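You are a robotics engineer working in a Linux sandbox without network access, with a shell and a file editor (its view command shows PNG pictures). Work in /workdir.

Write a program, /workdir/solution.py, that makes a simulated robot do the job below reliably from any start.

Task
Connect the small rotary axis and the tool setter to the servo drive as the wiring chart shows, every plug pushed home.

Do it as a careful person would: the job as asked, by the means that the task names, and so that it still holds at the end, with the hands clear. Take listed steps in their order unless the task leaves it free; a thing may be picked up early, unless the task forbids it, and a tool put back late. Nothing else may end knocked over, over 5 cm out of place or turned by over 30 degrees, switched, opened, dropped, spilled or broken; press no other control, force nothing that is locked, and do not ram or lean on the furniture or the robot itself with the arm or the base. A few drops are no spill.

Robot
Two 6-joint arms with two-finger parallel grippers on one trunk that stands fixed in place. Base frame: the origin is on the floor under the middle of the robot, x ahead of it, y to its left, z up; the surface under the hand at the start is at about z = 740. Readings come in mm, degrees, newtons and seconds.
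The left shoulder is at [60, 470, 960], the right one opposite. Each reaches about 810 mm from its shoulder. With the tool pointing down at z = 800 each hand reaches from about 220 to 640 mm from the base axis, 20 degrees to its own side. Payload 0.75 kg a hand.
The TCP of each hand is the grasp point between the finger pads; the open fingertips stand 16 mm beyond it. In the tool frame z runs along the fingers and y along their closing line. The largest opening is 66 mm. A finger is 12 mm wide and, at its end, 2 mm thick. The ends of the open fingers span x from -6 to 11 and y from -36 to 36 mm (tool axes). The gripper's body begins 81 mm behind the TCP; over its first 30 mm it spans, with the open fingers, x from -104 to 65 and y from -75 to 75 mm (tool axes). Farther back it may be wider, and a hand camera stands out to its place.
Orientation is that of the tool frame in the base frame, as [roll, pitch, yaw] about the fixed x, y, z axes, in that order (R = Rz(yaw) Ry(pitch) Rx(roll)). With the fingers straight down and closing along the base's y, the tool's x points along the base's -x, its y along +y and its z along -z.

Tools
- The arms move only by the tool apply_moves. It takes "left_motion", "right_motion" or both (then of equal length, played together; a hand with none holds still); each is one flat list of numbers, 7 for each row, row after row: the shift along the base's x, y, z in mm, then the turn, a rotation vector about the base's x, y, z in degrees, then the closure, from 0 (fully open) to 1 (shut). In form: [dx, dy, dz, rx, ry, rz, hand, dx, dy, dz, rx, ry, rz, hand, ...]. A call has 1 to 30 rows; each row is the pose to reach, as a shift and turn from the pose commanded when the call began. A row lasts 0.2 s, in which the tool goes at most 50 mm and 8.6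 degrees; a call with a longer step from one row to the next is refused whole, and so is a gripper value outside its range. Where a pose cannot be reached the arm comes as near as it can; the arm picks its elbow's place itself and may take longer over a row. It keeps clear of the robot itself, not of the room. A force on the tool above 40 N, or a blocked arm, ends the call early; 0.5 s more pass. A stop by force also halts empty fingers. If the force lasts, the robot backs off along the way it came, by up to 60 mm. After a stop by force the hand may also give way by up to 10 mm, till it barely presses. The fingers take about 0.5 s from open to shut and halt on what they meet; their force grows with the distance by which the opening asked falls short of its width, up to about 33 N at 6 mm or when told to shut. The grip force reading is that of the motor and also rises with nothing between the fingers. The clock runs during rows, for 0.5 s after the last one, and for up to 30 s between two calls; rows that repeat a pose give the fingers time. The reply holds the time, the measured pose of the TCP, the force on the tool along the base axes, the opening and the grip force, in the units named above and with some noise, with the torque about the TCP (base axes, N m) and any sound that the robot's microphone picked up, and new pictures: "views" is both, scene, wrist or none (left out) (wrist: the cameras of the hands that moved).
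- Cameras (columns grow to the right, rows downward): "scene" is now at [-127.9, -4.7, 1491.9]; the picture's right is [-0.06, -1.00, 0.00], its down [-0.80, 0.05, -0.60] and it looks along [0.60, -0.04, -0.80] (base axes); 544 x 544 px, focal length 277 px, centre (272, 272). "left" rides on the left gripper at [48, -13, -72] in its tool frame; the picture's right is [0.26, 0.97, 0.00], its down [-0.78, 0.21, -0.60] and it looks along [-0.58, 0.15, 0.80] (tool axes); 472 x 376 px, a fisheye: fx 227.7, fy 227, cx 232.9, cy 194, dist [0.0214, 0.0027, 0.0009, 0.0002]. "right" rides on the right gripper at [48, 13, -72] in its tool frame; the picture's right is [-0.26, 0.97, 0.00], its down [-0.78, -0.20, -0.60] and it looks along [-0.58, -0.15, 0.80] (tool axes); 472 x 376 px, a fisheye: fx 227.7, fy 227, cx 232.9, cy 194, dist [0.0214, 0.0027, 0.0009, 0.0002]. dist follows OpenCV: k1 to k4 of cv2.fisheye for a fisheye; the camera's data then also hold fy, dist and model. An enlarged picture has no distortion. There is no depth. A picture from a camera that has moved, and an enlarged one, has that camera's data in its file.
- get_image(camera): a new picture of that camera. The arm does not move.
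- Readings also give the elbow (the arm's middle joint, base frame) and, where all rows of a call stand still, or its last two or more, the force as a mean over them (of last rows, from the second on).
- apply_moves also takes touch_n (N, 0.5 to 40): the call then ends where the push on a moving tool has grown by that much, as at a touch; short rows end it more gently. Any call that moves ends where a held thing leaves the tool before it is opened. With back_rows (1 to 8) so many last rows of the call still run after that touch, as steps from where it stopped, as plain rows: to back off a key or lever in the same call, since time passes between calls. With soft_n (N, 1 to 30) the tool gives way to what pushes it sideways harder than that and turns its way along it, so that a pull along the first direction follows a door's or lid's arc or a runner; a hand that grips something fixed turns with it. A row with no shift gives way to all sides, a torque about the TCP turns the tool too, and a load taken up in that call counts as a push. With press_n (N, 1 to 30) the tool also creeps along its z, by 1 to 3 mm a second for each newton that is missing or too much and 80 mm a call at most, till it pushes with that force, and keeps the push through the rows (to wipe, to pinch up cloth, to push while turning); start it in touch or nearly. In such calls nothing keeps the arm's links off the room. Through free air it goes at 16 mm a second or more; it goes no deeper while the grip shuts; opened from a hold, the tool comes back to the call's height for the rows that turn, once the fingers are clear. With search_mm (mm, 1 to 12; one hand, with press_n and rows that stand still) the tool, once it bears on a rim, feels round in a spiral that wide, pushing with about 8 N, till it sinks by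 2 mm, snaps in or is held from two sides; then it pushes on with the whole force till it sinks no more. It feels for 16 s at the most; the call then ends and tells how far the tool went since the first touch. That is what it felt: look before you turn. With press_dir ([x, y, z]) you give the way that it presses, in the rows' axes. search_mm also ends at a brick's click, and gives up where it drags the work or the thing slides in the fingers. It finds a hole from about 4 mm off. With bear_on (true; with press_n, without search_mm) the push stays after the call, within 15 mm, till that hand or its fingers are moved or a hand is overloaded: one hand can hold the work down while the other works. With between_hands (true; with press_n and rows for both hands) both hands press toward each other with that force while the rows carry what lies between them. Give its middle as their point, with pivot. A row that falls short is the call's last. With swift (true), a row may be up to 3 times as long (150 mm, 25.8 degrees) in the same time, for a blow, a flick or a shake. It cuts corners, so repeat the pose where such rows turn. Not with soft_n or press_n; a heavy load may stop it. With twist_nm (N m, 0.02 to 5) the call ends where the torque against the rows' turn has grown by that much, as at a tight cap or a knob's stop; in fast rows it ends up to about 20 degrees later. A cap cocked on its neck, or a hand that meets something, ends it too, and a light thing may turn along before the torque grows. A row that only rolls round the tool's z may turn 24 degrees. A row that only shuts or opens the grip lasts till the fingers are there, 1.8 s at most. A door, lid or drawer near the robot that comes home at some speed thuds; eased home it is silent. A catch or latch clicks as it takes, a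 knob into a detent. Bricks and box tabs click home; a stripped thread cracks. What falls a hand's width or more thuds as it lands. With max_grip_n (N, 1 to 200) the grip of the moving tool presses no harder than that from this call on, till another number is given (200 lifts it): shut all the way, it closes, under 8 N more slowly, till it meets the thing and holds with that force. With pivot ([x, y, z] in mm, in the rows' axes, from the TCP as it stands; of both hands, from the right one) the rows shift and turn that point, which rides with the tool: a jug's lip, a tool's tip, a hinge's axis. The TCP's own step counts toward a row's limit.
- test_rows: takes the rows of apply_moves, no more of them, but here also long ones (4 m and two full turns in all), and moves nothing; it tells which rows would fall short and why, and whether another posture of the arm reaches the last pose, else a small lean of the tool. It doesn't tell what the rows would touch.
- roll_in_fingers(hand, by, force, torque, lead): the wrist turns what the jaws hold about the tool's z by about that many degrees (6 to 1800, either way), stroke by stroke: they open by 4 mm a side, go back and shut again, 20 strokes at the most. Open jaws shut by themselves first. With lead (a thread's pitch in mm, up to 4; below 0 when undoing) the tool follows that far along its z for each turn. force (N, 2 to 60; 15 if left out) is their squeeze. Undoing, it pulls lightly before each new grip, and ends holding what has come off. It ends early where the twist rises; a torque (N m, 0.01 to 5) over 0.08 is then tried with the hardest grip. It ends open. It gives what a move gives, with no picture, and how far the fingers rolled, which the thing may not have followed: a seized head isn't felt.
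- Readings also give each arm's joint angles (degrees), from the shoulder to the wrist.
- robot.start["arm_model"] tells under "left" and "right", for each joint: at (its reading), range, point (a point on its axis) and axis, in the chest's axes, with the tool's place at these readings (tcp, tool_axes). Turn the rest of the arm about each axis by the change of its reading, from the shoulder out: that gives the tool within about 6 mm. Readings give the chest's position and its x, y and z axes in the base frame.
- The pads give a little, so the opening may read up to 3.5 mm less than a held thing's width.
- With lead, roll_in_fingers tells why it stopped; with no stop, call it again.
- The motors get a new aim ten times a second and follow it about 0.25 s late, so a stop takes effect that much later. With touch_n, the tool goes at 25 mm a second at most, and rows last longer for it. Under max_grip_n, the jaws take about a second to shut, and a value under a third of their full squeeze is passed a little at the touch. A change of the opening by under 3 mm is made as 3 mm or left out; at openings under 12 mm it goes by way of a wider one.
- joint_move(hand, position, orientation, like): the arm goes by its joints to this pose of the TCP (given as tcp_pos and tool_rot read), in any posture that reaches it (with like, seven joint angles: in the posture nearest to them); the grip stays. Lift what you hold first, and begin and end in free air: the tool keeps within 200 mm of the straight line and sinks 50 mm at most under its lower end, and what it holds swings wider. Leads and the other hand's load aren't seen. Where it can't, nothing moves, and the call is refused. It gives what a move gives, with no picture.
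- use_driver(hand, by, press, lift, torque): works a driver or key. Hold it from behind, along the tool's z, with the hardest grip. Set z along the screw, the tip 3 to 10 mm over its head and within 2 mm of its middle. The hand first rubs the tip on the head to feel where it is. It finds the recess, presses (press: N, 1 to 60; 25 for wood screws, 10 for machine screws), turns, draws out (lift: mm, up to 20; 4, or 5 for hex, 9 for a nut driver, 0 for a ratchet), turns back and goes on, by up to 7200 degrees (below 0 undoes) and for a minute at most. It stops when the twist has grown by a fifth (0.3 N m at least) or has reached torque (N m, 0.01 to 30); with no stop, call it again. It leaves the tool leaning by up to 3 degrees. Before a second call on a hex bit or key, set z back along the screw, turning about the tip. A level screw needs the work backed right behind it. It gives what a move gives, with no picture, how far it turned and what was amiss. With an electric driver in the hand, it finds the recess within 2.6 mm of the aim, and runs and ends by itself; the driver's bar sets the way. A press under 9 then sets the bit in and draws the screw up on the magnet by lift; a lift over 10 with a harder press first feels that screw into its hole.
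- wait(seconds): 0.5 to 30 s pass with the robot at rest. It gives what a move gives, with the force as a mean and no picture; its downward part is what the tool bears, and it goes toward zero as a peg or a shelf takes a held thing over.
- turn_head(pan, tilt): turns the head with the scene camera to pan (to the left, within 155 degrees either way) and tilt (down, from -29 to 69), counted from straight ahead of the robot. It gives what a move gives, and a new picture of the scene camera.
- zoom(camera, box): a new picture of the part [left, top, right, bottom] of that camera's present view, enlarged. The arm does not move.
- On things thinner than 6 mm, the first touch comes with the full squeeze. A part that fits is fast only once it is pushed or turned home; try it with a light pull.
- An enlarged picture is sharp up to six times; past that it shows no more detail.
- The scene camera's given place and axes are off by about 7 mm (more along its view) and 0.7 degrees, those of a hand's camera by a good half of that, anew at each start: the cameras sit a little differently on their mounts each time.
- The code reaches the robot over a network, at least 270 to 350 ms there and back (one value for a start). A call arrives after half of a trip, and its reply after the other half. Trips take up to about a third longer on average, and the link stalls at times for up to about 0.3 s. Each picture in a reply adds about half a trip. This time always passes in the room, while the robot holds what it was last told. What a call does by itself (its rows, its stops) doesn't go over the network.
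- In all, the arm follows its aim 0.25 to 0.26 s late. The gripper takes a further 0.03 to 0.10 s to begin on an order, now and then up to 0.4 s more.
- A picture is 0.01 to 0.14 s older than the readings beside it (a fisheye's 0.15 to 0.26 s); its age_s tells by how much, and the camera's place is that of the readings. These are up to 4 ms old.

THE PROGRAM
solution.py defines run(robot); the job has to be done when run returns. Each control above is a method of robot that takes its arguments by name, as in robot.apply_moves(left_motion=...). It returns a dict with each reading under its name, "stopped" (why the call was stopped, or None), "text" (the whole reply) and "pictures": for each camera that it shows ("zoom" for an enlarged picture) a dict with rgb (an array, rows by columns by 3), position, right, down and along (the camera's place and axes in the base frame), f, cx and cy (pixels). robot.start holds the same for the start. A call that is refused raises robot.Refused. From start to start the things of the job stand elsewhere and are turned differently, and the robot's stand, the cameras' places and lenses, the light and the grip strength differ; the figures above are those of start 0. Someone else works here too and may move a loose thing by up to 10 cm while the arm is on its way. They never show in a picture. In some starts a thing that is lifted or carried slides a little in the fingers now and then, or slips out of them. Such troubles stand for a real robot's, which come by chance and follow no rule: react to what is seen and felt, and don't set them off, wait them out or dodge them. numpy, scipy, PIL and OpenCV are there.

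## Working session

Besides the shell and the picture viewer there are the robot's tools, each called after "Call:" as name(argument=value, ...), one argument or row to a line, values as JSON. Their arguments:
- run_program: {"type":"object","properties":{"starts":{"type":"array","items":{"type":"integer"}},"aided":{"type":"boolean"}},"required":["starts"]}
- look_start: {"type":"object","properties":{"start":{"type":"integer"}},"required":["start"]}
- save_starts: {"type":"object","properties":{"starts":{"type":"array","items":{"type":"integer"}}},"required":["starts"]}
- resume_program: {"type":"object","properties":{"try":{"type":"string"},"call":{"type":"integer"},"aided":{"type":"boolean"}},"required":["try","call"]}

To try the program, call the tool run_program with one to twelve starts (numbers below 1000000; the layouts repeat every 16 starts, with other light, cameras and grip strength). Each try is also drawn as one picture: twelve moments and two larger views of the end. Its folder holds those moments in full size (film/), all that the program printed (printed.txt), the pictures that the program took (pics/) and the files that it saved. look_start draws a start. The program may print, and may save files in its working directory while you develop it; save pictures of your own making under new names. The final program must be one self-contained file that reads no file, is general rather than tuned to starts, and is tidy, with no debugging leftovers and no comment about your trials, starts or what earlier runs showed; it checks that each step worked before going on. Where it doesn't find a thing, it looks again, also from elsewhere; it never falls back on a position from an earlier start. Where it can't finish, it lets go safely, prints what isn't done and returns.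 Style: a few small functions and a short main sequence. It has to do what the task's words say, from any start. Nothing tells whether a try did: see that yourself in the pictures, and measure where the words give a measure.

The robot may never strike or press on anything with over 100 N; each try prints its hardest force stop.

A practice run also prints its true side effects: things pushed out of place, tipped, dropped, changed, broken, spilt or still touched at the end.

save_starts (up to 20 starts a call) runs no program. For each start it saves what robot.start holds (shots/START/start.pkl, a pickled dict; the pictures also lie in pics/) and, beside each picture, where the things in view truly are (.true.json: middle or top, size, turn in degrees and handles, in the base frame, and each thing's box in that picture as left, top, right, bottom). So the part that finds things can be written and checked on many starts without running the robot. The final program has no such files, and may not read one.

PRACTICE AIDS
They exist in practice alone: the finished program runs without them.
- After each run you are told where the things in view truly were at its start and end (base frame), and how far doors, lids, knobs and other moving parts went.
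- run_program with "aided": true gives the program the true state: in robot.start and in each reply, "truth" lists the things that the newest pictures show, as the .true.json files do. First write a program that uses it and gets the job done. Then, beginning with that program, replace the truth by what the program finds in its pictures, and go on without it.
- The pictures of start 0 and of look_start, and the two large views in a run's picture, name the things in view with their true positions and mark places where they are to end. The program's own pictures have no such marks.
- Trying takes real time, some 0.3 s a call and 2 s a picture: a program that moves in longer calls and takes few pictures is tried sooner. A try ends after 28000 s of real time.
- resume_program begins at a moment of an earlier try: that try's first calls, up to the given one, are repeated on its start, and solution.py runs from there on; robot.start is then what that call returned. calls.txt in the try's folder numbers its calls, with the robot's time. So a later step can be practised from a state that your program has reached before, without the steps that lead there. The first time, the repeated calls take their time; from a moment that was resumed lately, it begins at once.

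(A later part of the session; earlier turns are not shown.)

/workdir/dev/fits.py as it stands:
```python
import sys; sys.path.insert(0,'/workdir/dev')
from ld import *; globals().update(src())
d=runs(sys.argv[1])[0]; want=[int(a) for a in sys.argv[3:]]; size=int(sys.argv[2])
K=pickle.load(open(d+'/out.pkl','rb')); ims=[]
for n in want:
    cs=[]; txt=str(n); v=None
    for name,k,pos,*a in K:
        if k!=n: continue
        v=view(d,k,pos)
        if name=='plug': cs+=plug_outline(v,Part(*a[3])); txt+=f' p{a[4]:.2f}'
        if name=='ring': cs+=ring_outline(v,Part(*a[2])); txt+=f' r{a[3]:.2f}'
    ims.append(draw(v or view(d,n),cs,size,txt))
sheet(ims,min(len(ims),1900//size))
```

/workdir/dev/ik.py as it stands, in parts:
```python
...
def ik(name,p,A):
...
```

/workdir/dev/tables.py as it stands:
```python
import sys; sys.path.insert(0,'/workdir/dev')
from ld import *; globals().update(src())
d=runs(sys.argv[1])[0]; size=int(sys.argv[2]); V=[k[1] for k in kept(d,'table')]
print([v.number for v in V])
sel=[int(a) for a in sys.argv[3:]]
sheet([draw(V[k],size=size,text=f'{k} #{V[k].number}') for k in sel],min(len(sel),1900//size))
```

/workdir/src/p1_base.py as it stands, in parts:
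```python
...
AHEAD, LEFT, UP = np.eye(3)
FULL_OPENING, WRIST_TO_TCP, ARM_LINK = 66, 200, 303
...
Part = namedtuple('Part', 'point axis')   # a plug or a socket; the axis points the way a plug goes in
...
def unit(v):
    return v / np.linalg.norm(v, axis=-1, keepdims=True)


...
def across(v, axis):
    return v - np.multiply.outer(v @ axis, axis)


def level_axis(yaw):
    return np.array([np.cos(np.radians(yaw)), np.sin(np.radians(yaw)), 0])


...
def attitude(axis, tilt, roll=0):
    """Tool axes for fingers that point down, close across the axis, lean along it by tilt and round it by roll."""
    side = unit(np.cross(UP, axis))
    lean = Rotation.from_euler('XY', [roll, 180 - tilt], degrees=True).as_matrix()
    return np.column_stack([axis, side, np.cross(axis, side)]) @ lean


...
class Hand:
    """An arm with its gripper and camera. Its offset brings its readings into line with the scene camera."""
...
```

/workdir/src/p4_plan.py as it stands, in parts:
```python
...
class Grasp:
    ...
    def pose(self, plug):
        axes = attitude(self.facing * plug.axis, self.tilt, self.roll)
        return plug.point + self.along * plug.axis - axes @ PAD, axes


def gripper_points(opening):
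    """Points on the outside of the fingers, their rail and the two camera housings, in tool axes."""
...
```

View /workdir/dev/a.png

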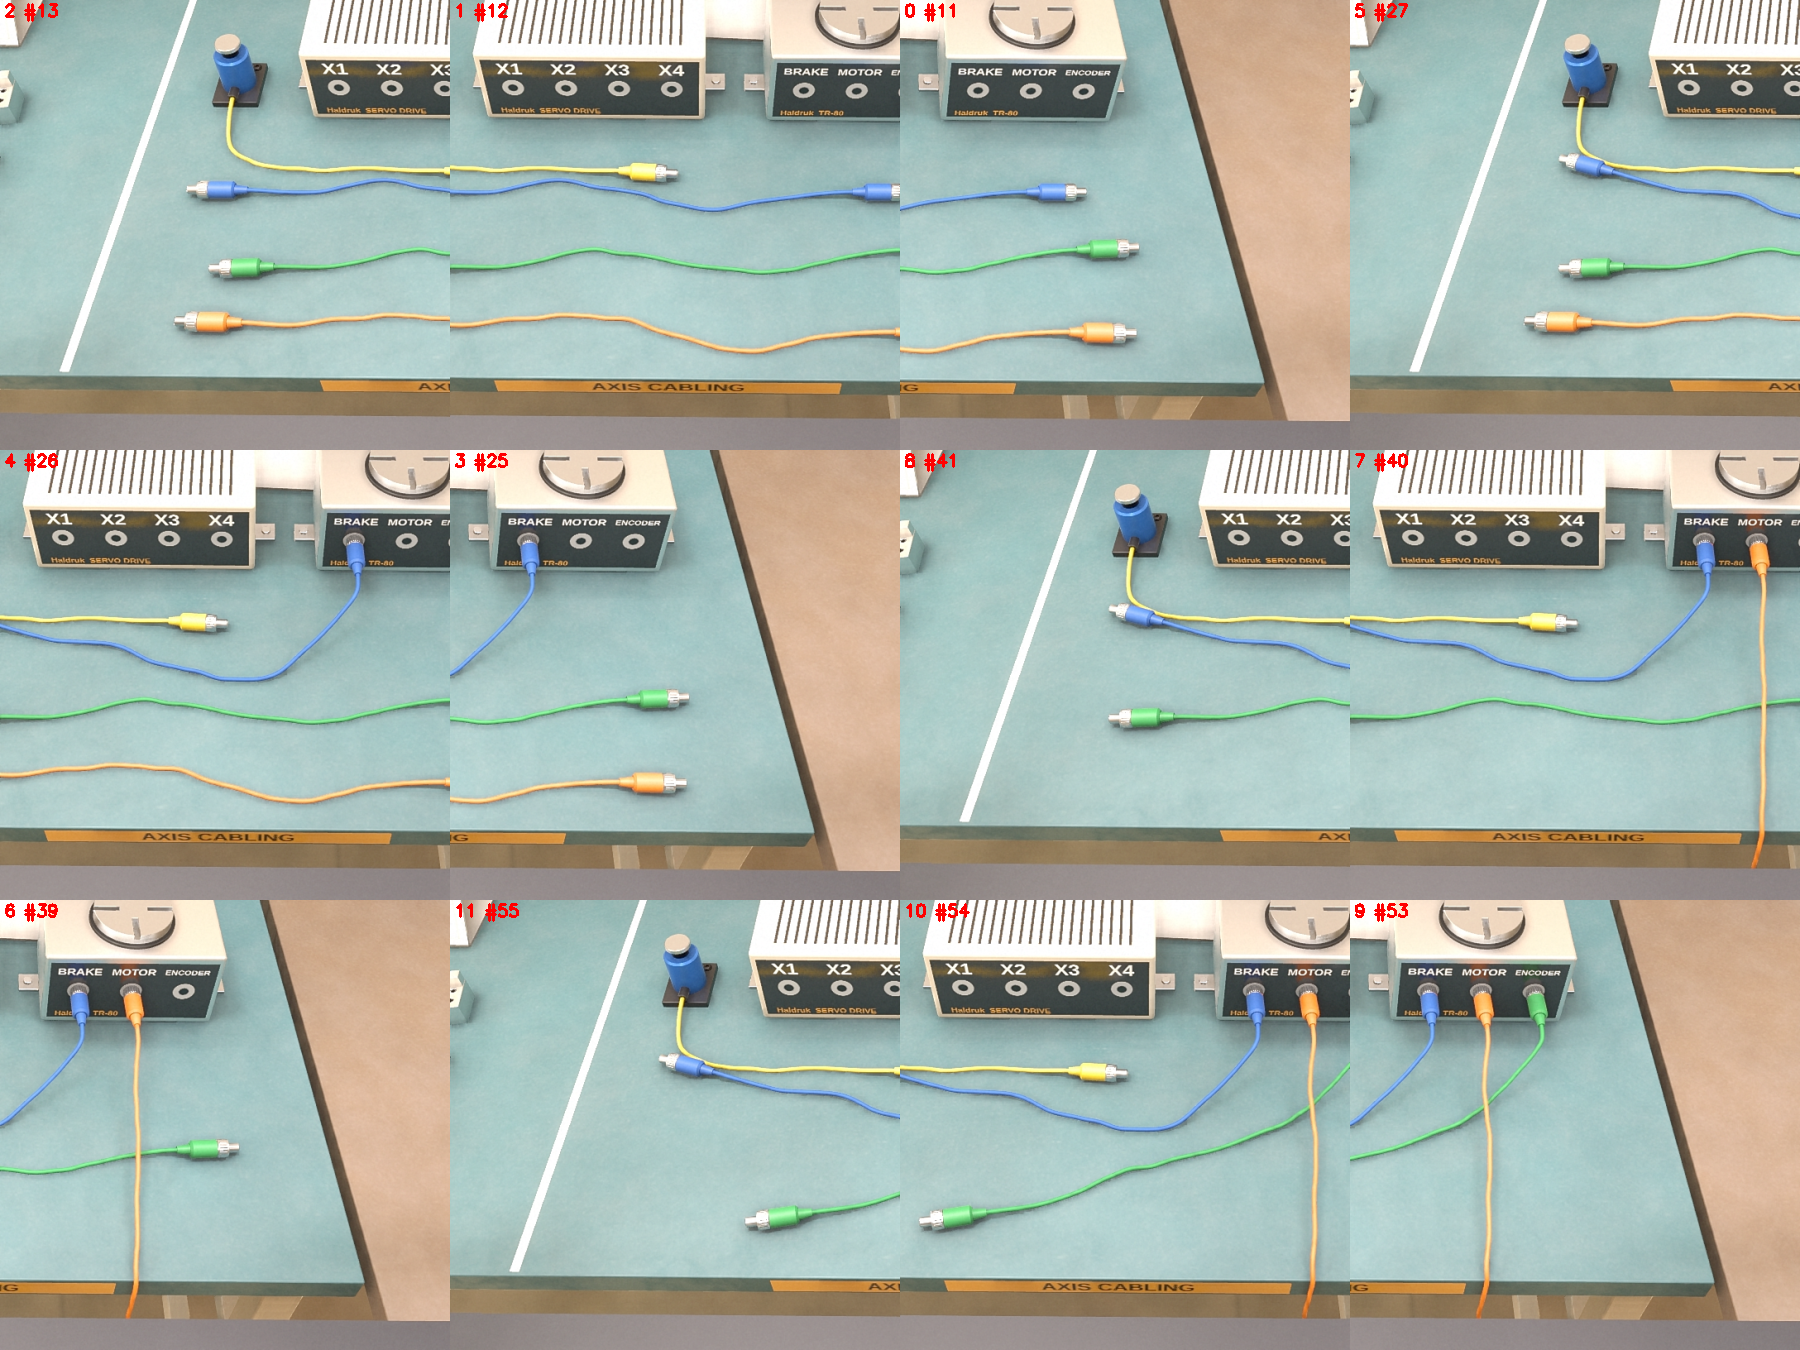

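```bash
cd /workdir; ls shots | tr '\n' ' '; python3 - <<'E'
import json,glob
for s in range(16):
    f=glob.glob(f'/workdir/shots/{s}/pics/*scene*.true.json')
    if not f: continue
    T=json.load(open(f[0]))
    T=T if isinstance(T,list) else T.get('things',T)
    if s==0: print([t['name'] for t in T])
    out=[]
    for t in T:
        if 'plug' in t['name'] or 'setter' in t['name']:
            p=t.get('middle') or t.get('top'); out.append((-p[0],f"{t['name'][0] if 'plug' in t['name'] else 'S'}({p[0]:.0f},{p[1]:.0f})"))
    print(s,*[o[1] for o in sorted(out)])
E
grep -n 'loose blue\|PLUG blue left\|fit_plug.*blue' runs/022_start26/log.txt | tail -24 | head -8;  python3 dev/tables.py 022_start26 450 2 14 17 20; cp dev/a.png dev/b.png; python3 dev/tables.py 022_start29 450 -1 -2 -3 -4; python3 -c "
import cv2,numpy as np
cv2.imwrite('/workdir/dev/a.png',np.vstack([cv2.imread('/workdir/dev/b.png'),cv2.imread('/workdir/dev/a.png')]))"
```

```text
0 1 10 11 12 13 14 15 2 3 4 5 6 7 8 9 ['orange lead', 'orange plug', 'orange plug', 'green lead', 'green plug', 'green plug', 'blue lead', 'blue plug', 'blue plug', 'yellow lead', 'yellow plug']
237:  loose blue [351.4 184.7 748.3] 78 0.93
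294:  loose blue [347.5 199.6 748.3] 156 0.74
355:  loose blue [350.6 206.7 748.3] 144 0.84
357:PLUG blue left [485.9 130.1 786. ] along -9 tilt 20 roll -18
360:  fit_plug #96 blue [361.4 223.  728.2] 146.61 2.32 score 0.11 share 0.00
365:  loose blue [350.6 206.7 748.3] 144 0.84
367:PLUG blue left [485.9 130.1 786. ] along -9 tilt 20 roll -18
370:  fit_plug #100 blue [356.3 218.9 725.3] 144.68 0.58 score 0.91 share 0.20
[11, 12, 13, 25, 26, 27, 43, 44, 45, 57, 58, 59, 63, 64, 65, 77, 78, 79, 93, 94, 95, 97, 98, 99, 101, 102, 103, 105, 106, 107, 109, 110, 111, 113, 114, 115, 117, 118, 119, 121, 122, 123, 141, 142, 143]
[11, 12, 13, 17, 18, 19, 36, 37, 38, 56, 57, 58, 80, 81, 82, 86, 87, 88, 100, 101, 102, 114, 115, 116, 138, 139, 140, 141, 142, 143, 144, 145, 146, 147, 148, 149, 150, 151, 152, 153, 154, 155, 156, 157, 158, 159, 160, 161, 162, 163, 164, 165, 166, 167, 168, 169, 170, 171, 172, 173, 174, 175, 176, 177, 178, 179, 180, 181, 182, 183, 184, 185, 186, 187, 188, 189, 190, 191, 192, 193, 194, 195, 196, 197, 198, 199, 200, 201, 202, 203]Traceback (most recent call last):
  File "<stdin>", line 11, in <module>
TypeError: 'NoneType' object is not subscriptable
```

View /workdir/dev/a.png

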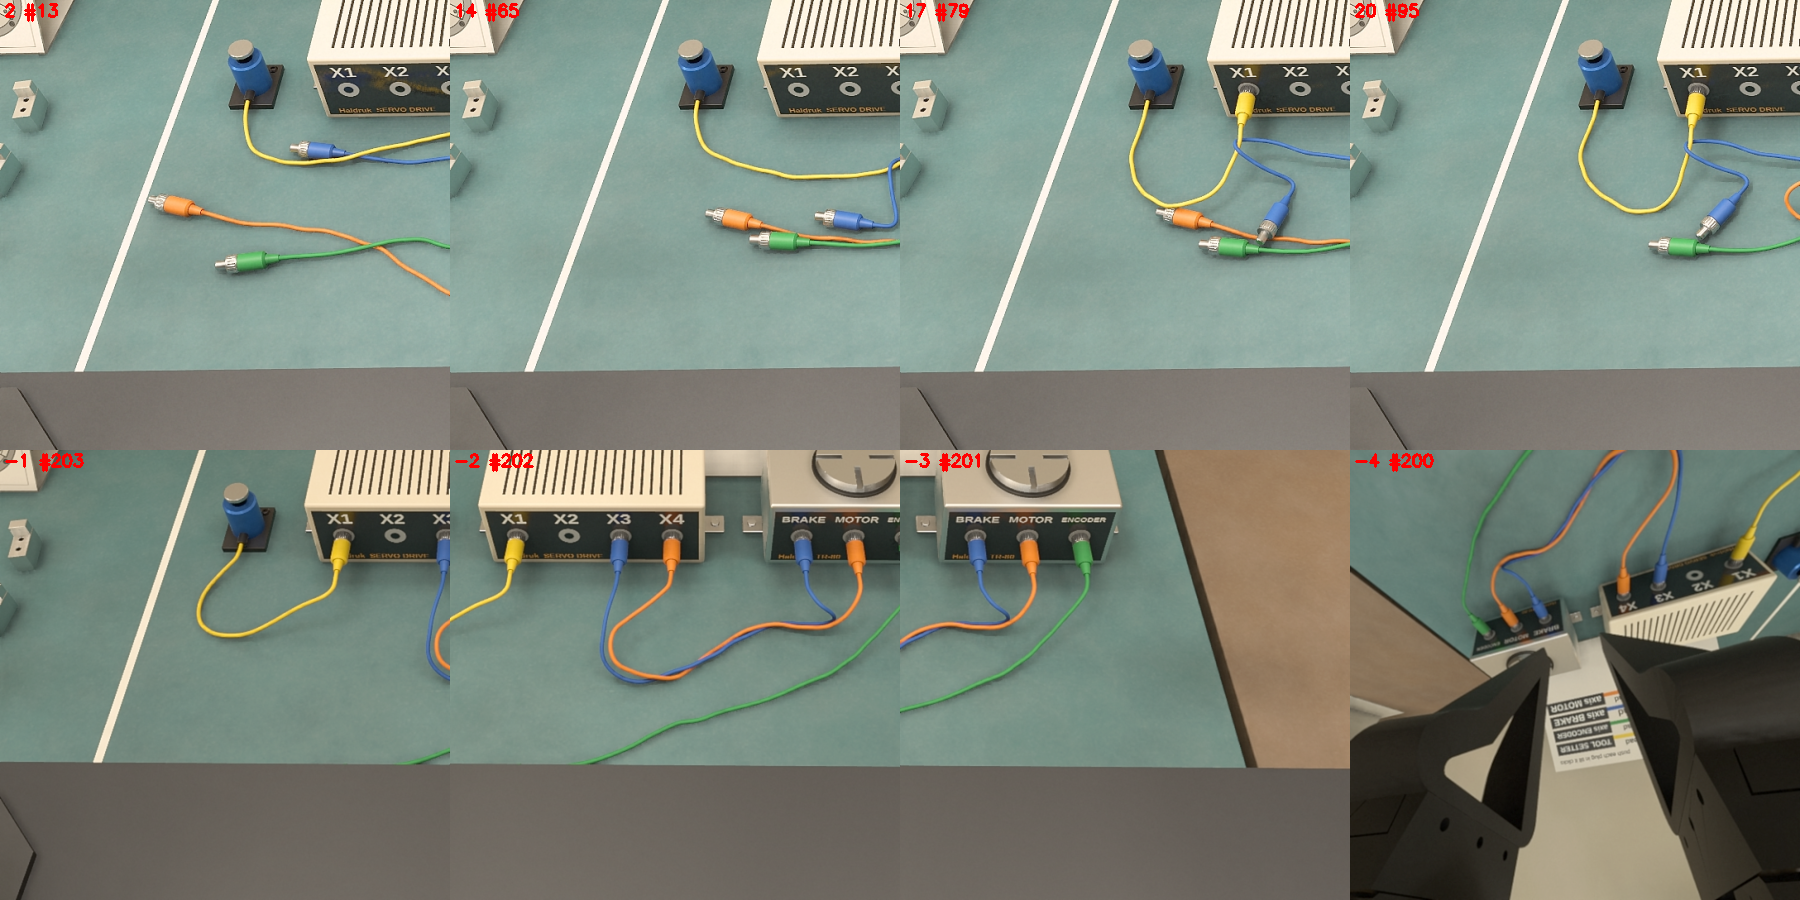

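```bash
cd /workdir; head -c 500 shots/0/pics/*scene*.true.json; echo; python3 - <<'E'
import json,glob,cv2,numpy as np
ims=[]
for s in range(16):
    f=glob.glob(f'/workdir/shots/{s}/pics/*scene*.true.json')[0]
    im=cv2.imread(f.replace('.true.json','.png'))[215:385,130:400]
    im=cv2.resize(im,None,fx=1.75,fy=1.75,interpolation=cv2.INTER_CUBIC); cv2.putText(im,str(s),(5,25),0,0.9,(0,0,255),2); ims.append(im)
cv2.imwrite('/workdir/dev/a.png',np.vstack([np.hstack(ims[i:i+4]) for i in range(0,16,4)]))
E
```

```text
{"time_s": 0.0, "things": [{"name": "orange lead", "centre": [417.0, -2.0, 744.0], "corners": [[367.0, 206.0, 748.0], [473.0, -206.0, 748.0], [473.0, -206.0, 748.0], [367.0, 206.0, 748.0]], "top_z": 748.0, "box": [197, 259, 319, 293]}, {"name": "orange plug", "centre": [360.0, 233.0, 748.0], "size": [17.0, 17.0, 57.0], "yaw": 15.0, "tilt": 90, "foot_top_z": [738.0, 759.0], "box": [178, 291, 198, 299]}, {"name": "orange plug", "centre": [477.0, -235.0, 748.0], "size": [17.0, 17.0, 57.0], "yaw": 8
```

View /workdir/dev/a.png

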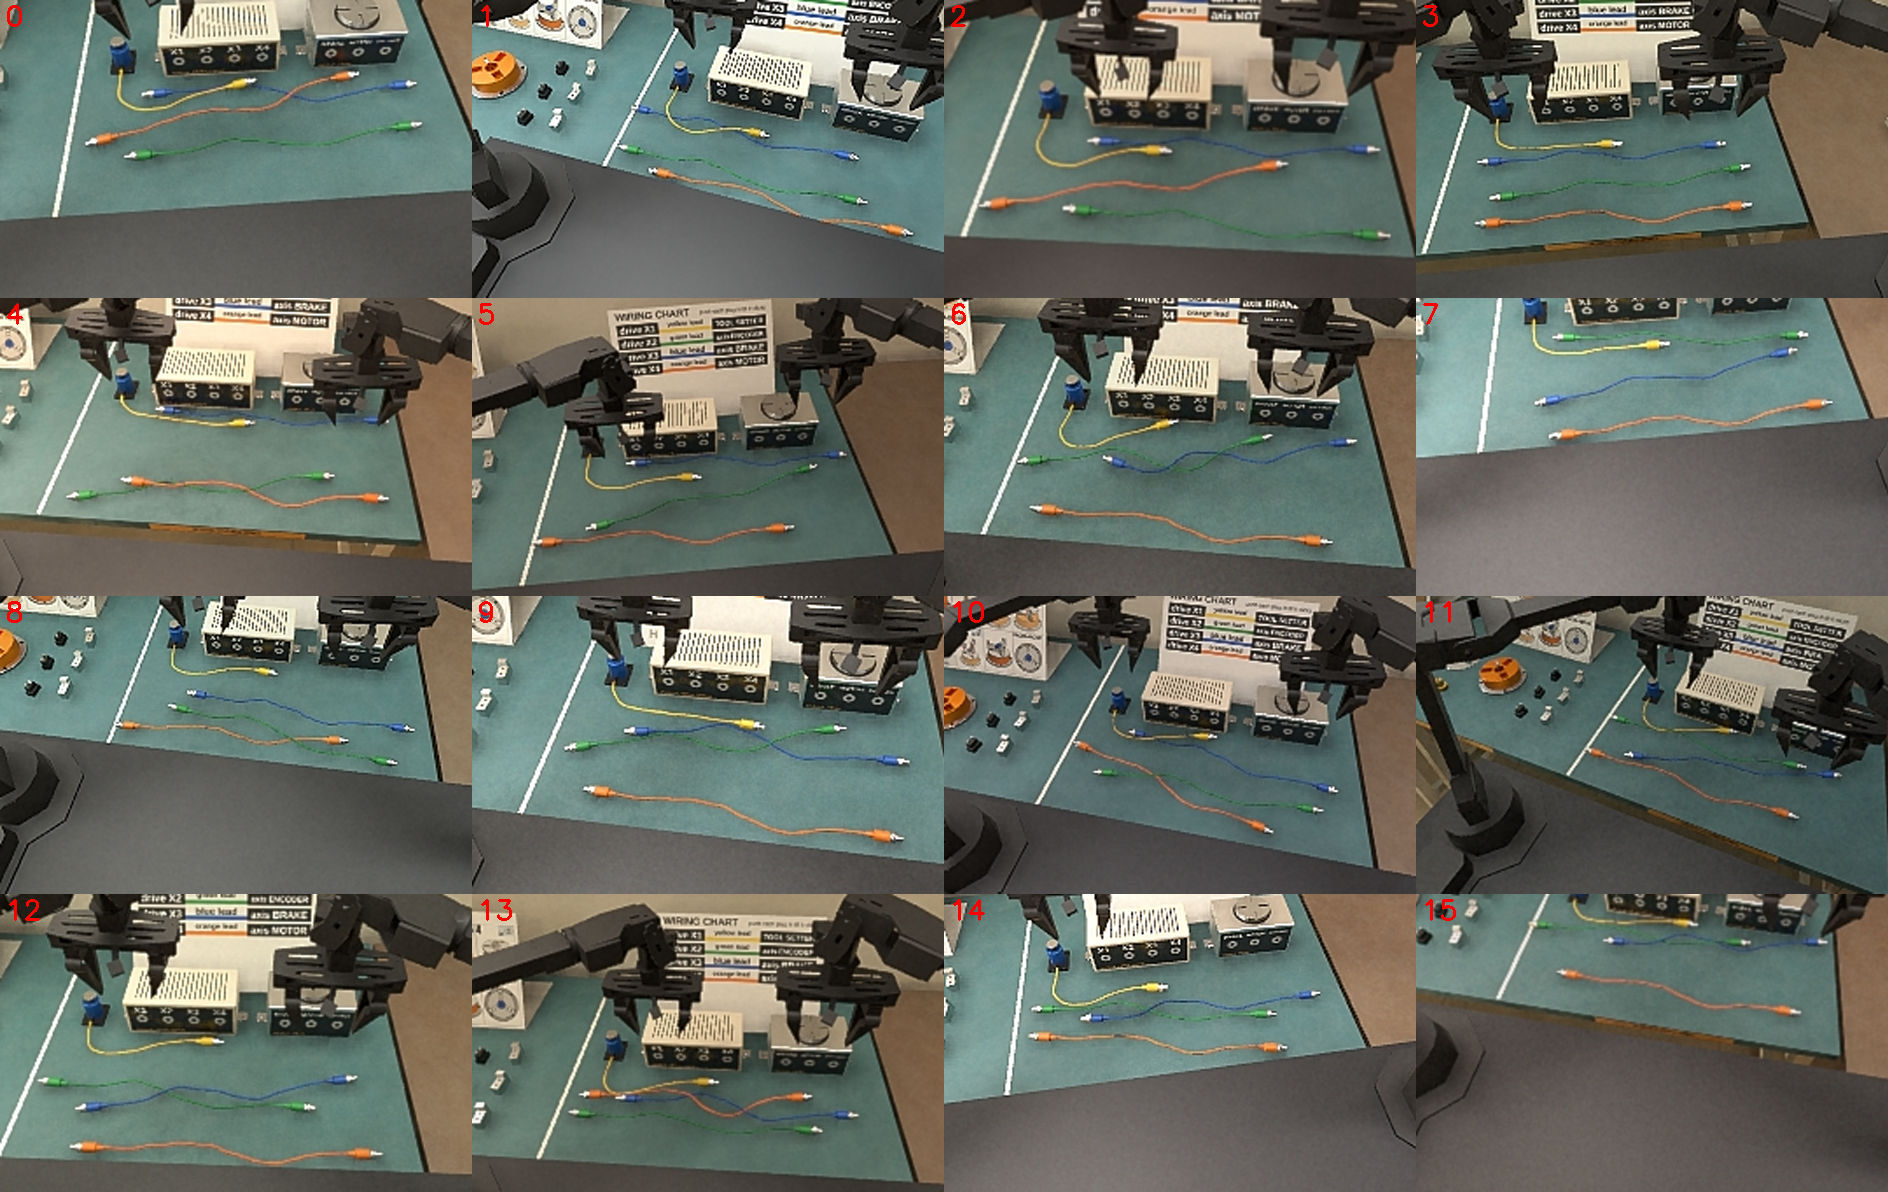

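```bash
cd /workdir; sed -n 355,372p runs/022_start26/log.txt | cut -c1-230; python3 dev/fits.py 022_start26 470 96 100 104 108
```

```text
  loose blue [350.6 206.7 748.3] 144 0.84
  cost 1.44
PLUG blue left [485.9 130.1 786. ] along -9 tilt 20 roll -18
    l t: 393.2 by [  34.1 -265.5 -209.5] [ 19.2 -28.9 144.4] p [307.8 250.4 909.4] F [-2.1  3.9 -0.2] gap 29.20 0.20
    l t: 394.2 by [  26.3  -51.2 -102.4] [ 1.6 -7.3 24.5] p [308.4 249.7 908. ] F [-2.2  2.1  0.1] gap 29.20 0.10
  fit_plug #96 blue [361.4 223.  728.2] 146.61 2.32 score 0.11 share 0.00
SETBACK the blue plug is not where it was
    l t: 399.4 by [-28.4 220.3 152.2] [ -17.6   26.4 -118.6] p [ 281.6  467.1 1053.9] F [-1.1  0.  -2.4] gap 29.20 0.00
  sockets [ 88.8 -18.1 -17.6  85.3  89.4  86.7  88.3]
  loose green [320.7 242.7 748.3] 84 0.93
  loose blue [350.6 206.7 748.3] 144 0.84
  cost 1.44
PLUG blue left [485.9 130.1 786. ] along -9 tilt 20 roll -18
    l t: 407.5 by [  34.5 -267.9 -186.9] [ 20.7 -31.8 143. ] p [311.1 248.5 904.6] F [-2.   2.6  0. ] gap 29.20 0.10
    l t: 408.6 by [ 23.  -49.3 -97.6] [ 1.8 -7.3 24.1] p [311.  248.3 904.1] F [-2.4  3.  -0.5] gap 29.20 0.10
  fit_plug #100 blue [356.3 218.9 725.3] 144.68 0.58 score 0.91 share 0.20
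SETBACK the blue plug is not where it was
    l t: 413.7 by [-31.  221.7 156.1] [ -17.7   26.1 -119. ] p [ 283.4  466.9 1052.9] F [ 0.1 -0.6 -3.6] gap 29.20 0.10
```

View /workdir/dev/a.png

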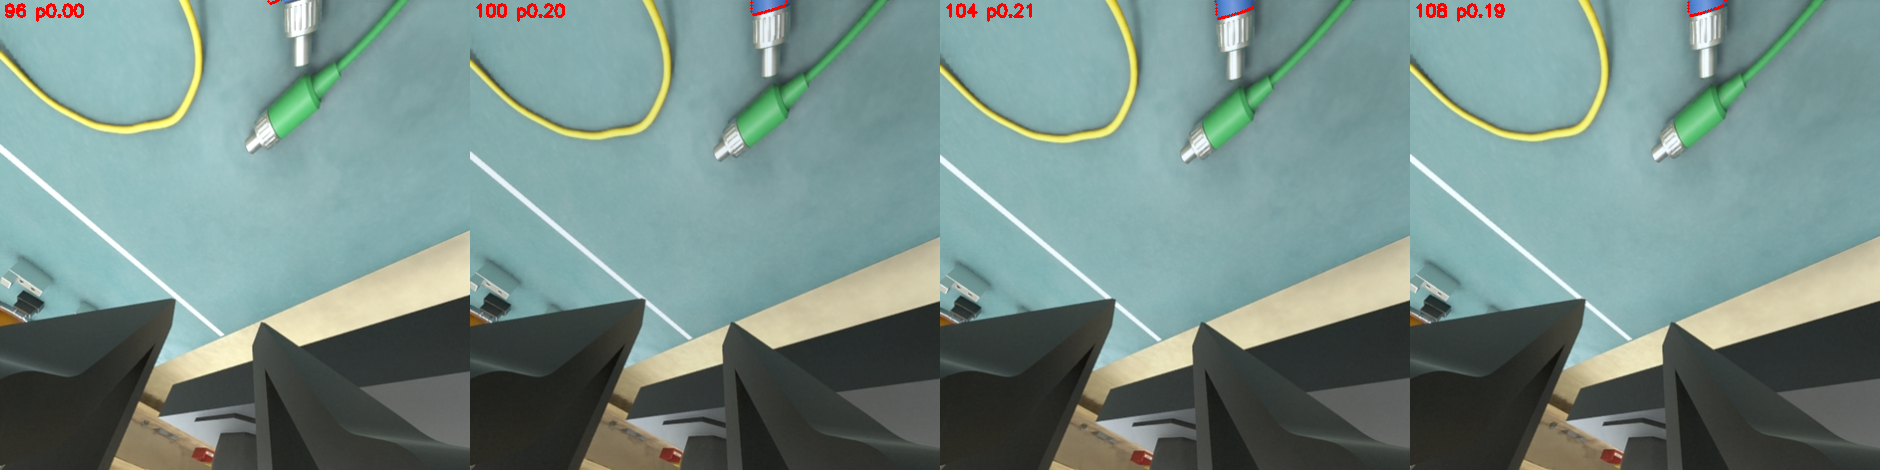

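```bash
cd /workdir; cat > dev/t20.py <<'E'
import sys; sys.path.insert(0,'/workdir/dev')
from ik import *
data={(-90,20,0):[253,253,253,219,218,205],(-90,0,0):[253,253,220,219,216,203],(-90,20,-15):[233,217,208,208,208,202],(-90,20,-30):[199,200,200,202,202,202],(0,20,0):[267,267,267,258,219,194],(0,0,0):[242,236,205,205,197,190],(0,-20,0):[206,188,189,193,193,193],(-45,20,0):[264,261,258,237,235,209],(45,20,0):[263,260,258,242,235,209]}
P=gripper_points(29)
for BX,BZ in ((175,838),(178,845),(180,840)):
  print(BX,BZ)
  for (yaw,tilt,roll),xs in data.items():
    A=attitude(level_axis(yaw),tilt,roll); Q=P@A.T; out=[]
    for z,x in zip((750,760,770,785,800,830),xs):
        low=Q[Q[:,2]+z<BZ]; out.append(int(BX-low[:,0].min()-x) if len(low) else None)
    print('  ',yaw,tilt,roll,out)
from types import SimpleNamespace as SN
H={n:Hand(SN(start=start),n) for n in ('left','right')}
for n,pt,yaw,tilt,roll in [('right',(244,-224),-91,20,0),('right',(244,-224),-91,20,-15),('right',(244,-224),-91,20,15),('left',(350,206),144,20,-18),('left',(350,206),144,20,0),('left',(350,206),120,20,0),('left',(206,177),90,20,22),('left',(280,352),90,20,0),('left',(460,60),-90,15,22),('left',(460,60),-150,15,22),('left',(280,352),90,0,18),('left',(240,400),90,20,18)]:
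    g=Grasp(H[n],-9,tilt,roll); position,axes=g.pose(Part(np.array([*pt,748.3]),level_axis(yaw)))
    arm = position - WRIST_TO_TCP * axes[:, 2] - g.hand.shoulder
    forearm = arm / 2 - unit(across(UP, unit(arm))) * np.sqrt(max(ARM_LINK ** 2 - arm @ arm / 4, 0))
    bend=np.cross(forearm,axes[:,2])@axes
    print(n,pt,yaw,tilt,roll,ik(n,position,axes),np.degrees(np.arctan2(bend[0],bend[1])),yaw-np.degrees(np.arctan2(arm[1],arm[0])))
E
python3 dev/t20.py
```

```text
175 838
   -90 20 0 [-3, -3, -3, -8, -7, -2]
   -90 0 0 [-3, -3, -9, -8, -5, -4]
   -90 20 -15 [-1, 0, -4, -4, -4, -3]
   -90 20 -30 [0, -1, -1, -3, -3, -3]
   0 20 0 [1, 1, 1, -1, 37, 0]
   0 0 0 [-2, 4, 35, -4, 1, -2]
   0 -20 0 [9, 13, -1, -5, -5, -5]
   -45 20 0 [0, 3, 6, 19, 21, -1]
   45 20 0 [1, 4, 6, 14, 21, -1]
178 845
   -90 20 0 [0, 0, 0, -5, -4, 4]
   -90 0 0 [0, 0, 33, -5, -2, 2]
   -90 20 -15 [1, 17, -1, -1, -1, 1]
   -90 20 -30 [12, 1, 1, 0, 0, 0]
   0 20 0 [4, 4, 4, 1, 40, 7]
   0 0 0 [1, 7, 38, 1, 4, 3]
   0 -20 0 [12, 30, 15, -2, -2, -2]
   -45 20 0 [3, 6, 9, 22, 24, 7]
   45 20 0 [4, 7, 9, 17, 24, 7]
180 840
   -90 20 0 [2, 2, 2, -3, -2, 2]
   -90 0 0 [2, 2, -4, -3, 0, 0]
   -90 20 -15 [3, 19, 0, 0, 0, 1]
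   -90 20 -30 [4, 3, 3, 1, 1, 1]
   0 20 0 [6, 6, 6, 3, 42, 4]
   0 0 0 [3, 9, 40, 0, 6, 3]
   0 -20 0 [14, 32, 3, 0, 0, 0]
   -45 20 0 [5, 8, 11, 24, 26, 3]
   45 20 0 [6, 9, 11, 19, 26, 3]
right (244, -224) -91 20 0 [ 60.2  29.7  -0.  115.3 -11.9  53.2 159.8] 159.63752563992475 -151.17232945324523
right (244, -224) -91 20 -15 [ 53.7  33.8   0.  108.6   0.1  62.4 142. ] 142.04040427517157 -144.7513562671508
right (244, -224) -91 20 15 [  67.5   28.5   -0.   120.3  -27.9   48.8 -177.1] -177.57405038882638 -158.491948773336
left (350, 206) 144 20 -18 [  48.6   44.4   -0.    86.8  -12.6   73.2 -158. ] 158.06832471366081 192.57354503795386
left (350, 206) 144 20 0 [  41.3   41.8   -0.    89.8    1.9   68.4 -175.8] 175.7231278813588 185.29296551660656
left (350, 206) 120 20 0 [ 45.2  41.4   0.   90.5  -5.4  67.5 168.1] -168.09639654281185 165.21380545296054
left (206, 177) 90 20 22 [ 59.3  38.6  -0.  100.4   7.9  69.7 140.7] -140.8579141909288 149.3178683808494
left (280, 352) 90 20 0 [ 41.6  21.8   0.  133.1 -22.9  41.  151. ] -150.4419456996563 131.61075952273922
left (460, 60) -90 15 22 [ 47.2  44.2   0.   87.  -13.2  23.4 -34.8] 35.06585204428189 -42.77644413023619
left (460, 60) -150 15 22 [  37.2   51.     0.    72.8   31.6   46.1 -135.9] 135.6846268243624 -112.75453214609172
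left (280, 352) 90 0 18 [ 23.5  23.    0.  129.6  10.2  44.4 105.1] -105.44365526146166 113.52876626758925
left (240, 400) 90 20 18 [ 31.4  22.7   0.  135.5 -10.9  47.8 127.4] -127.16755346209091 121.45707006563492
```

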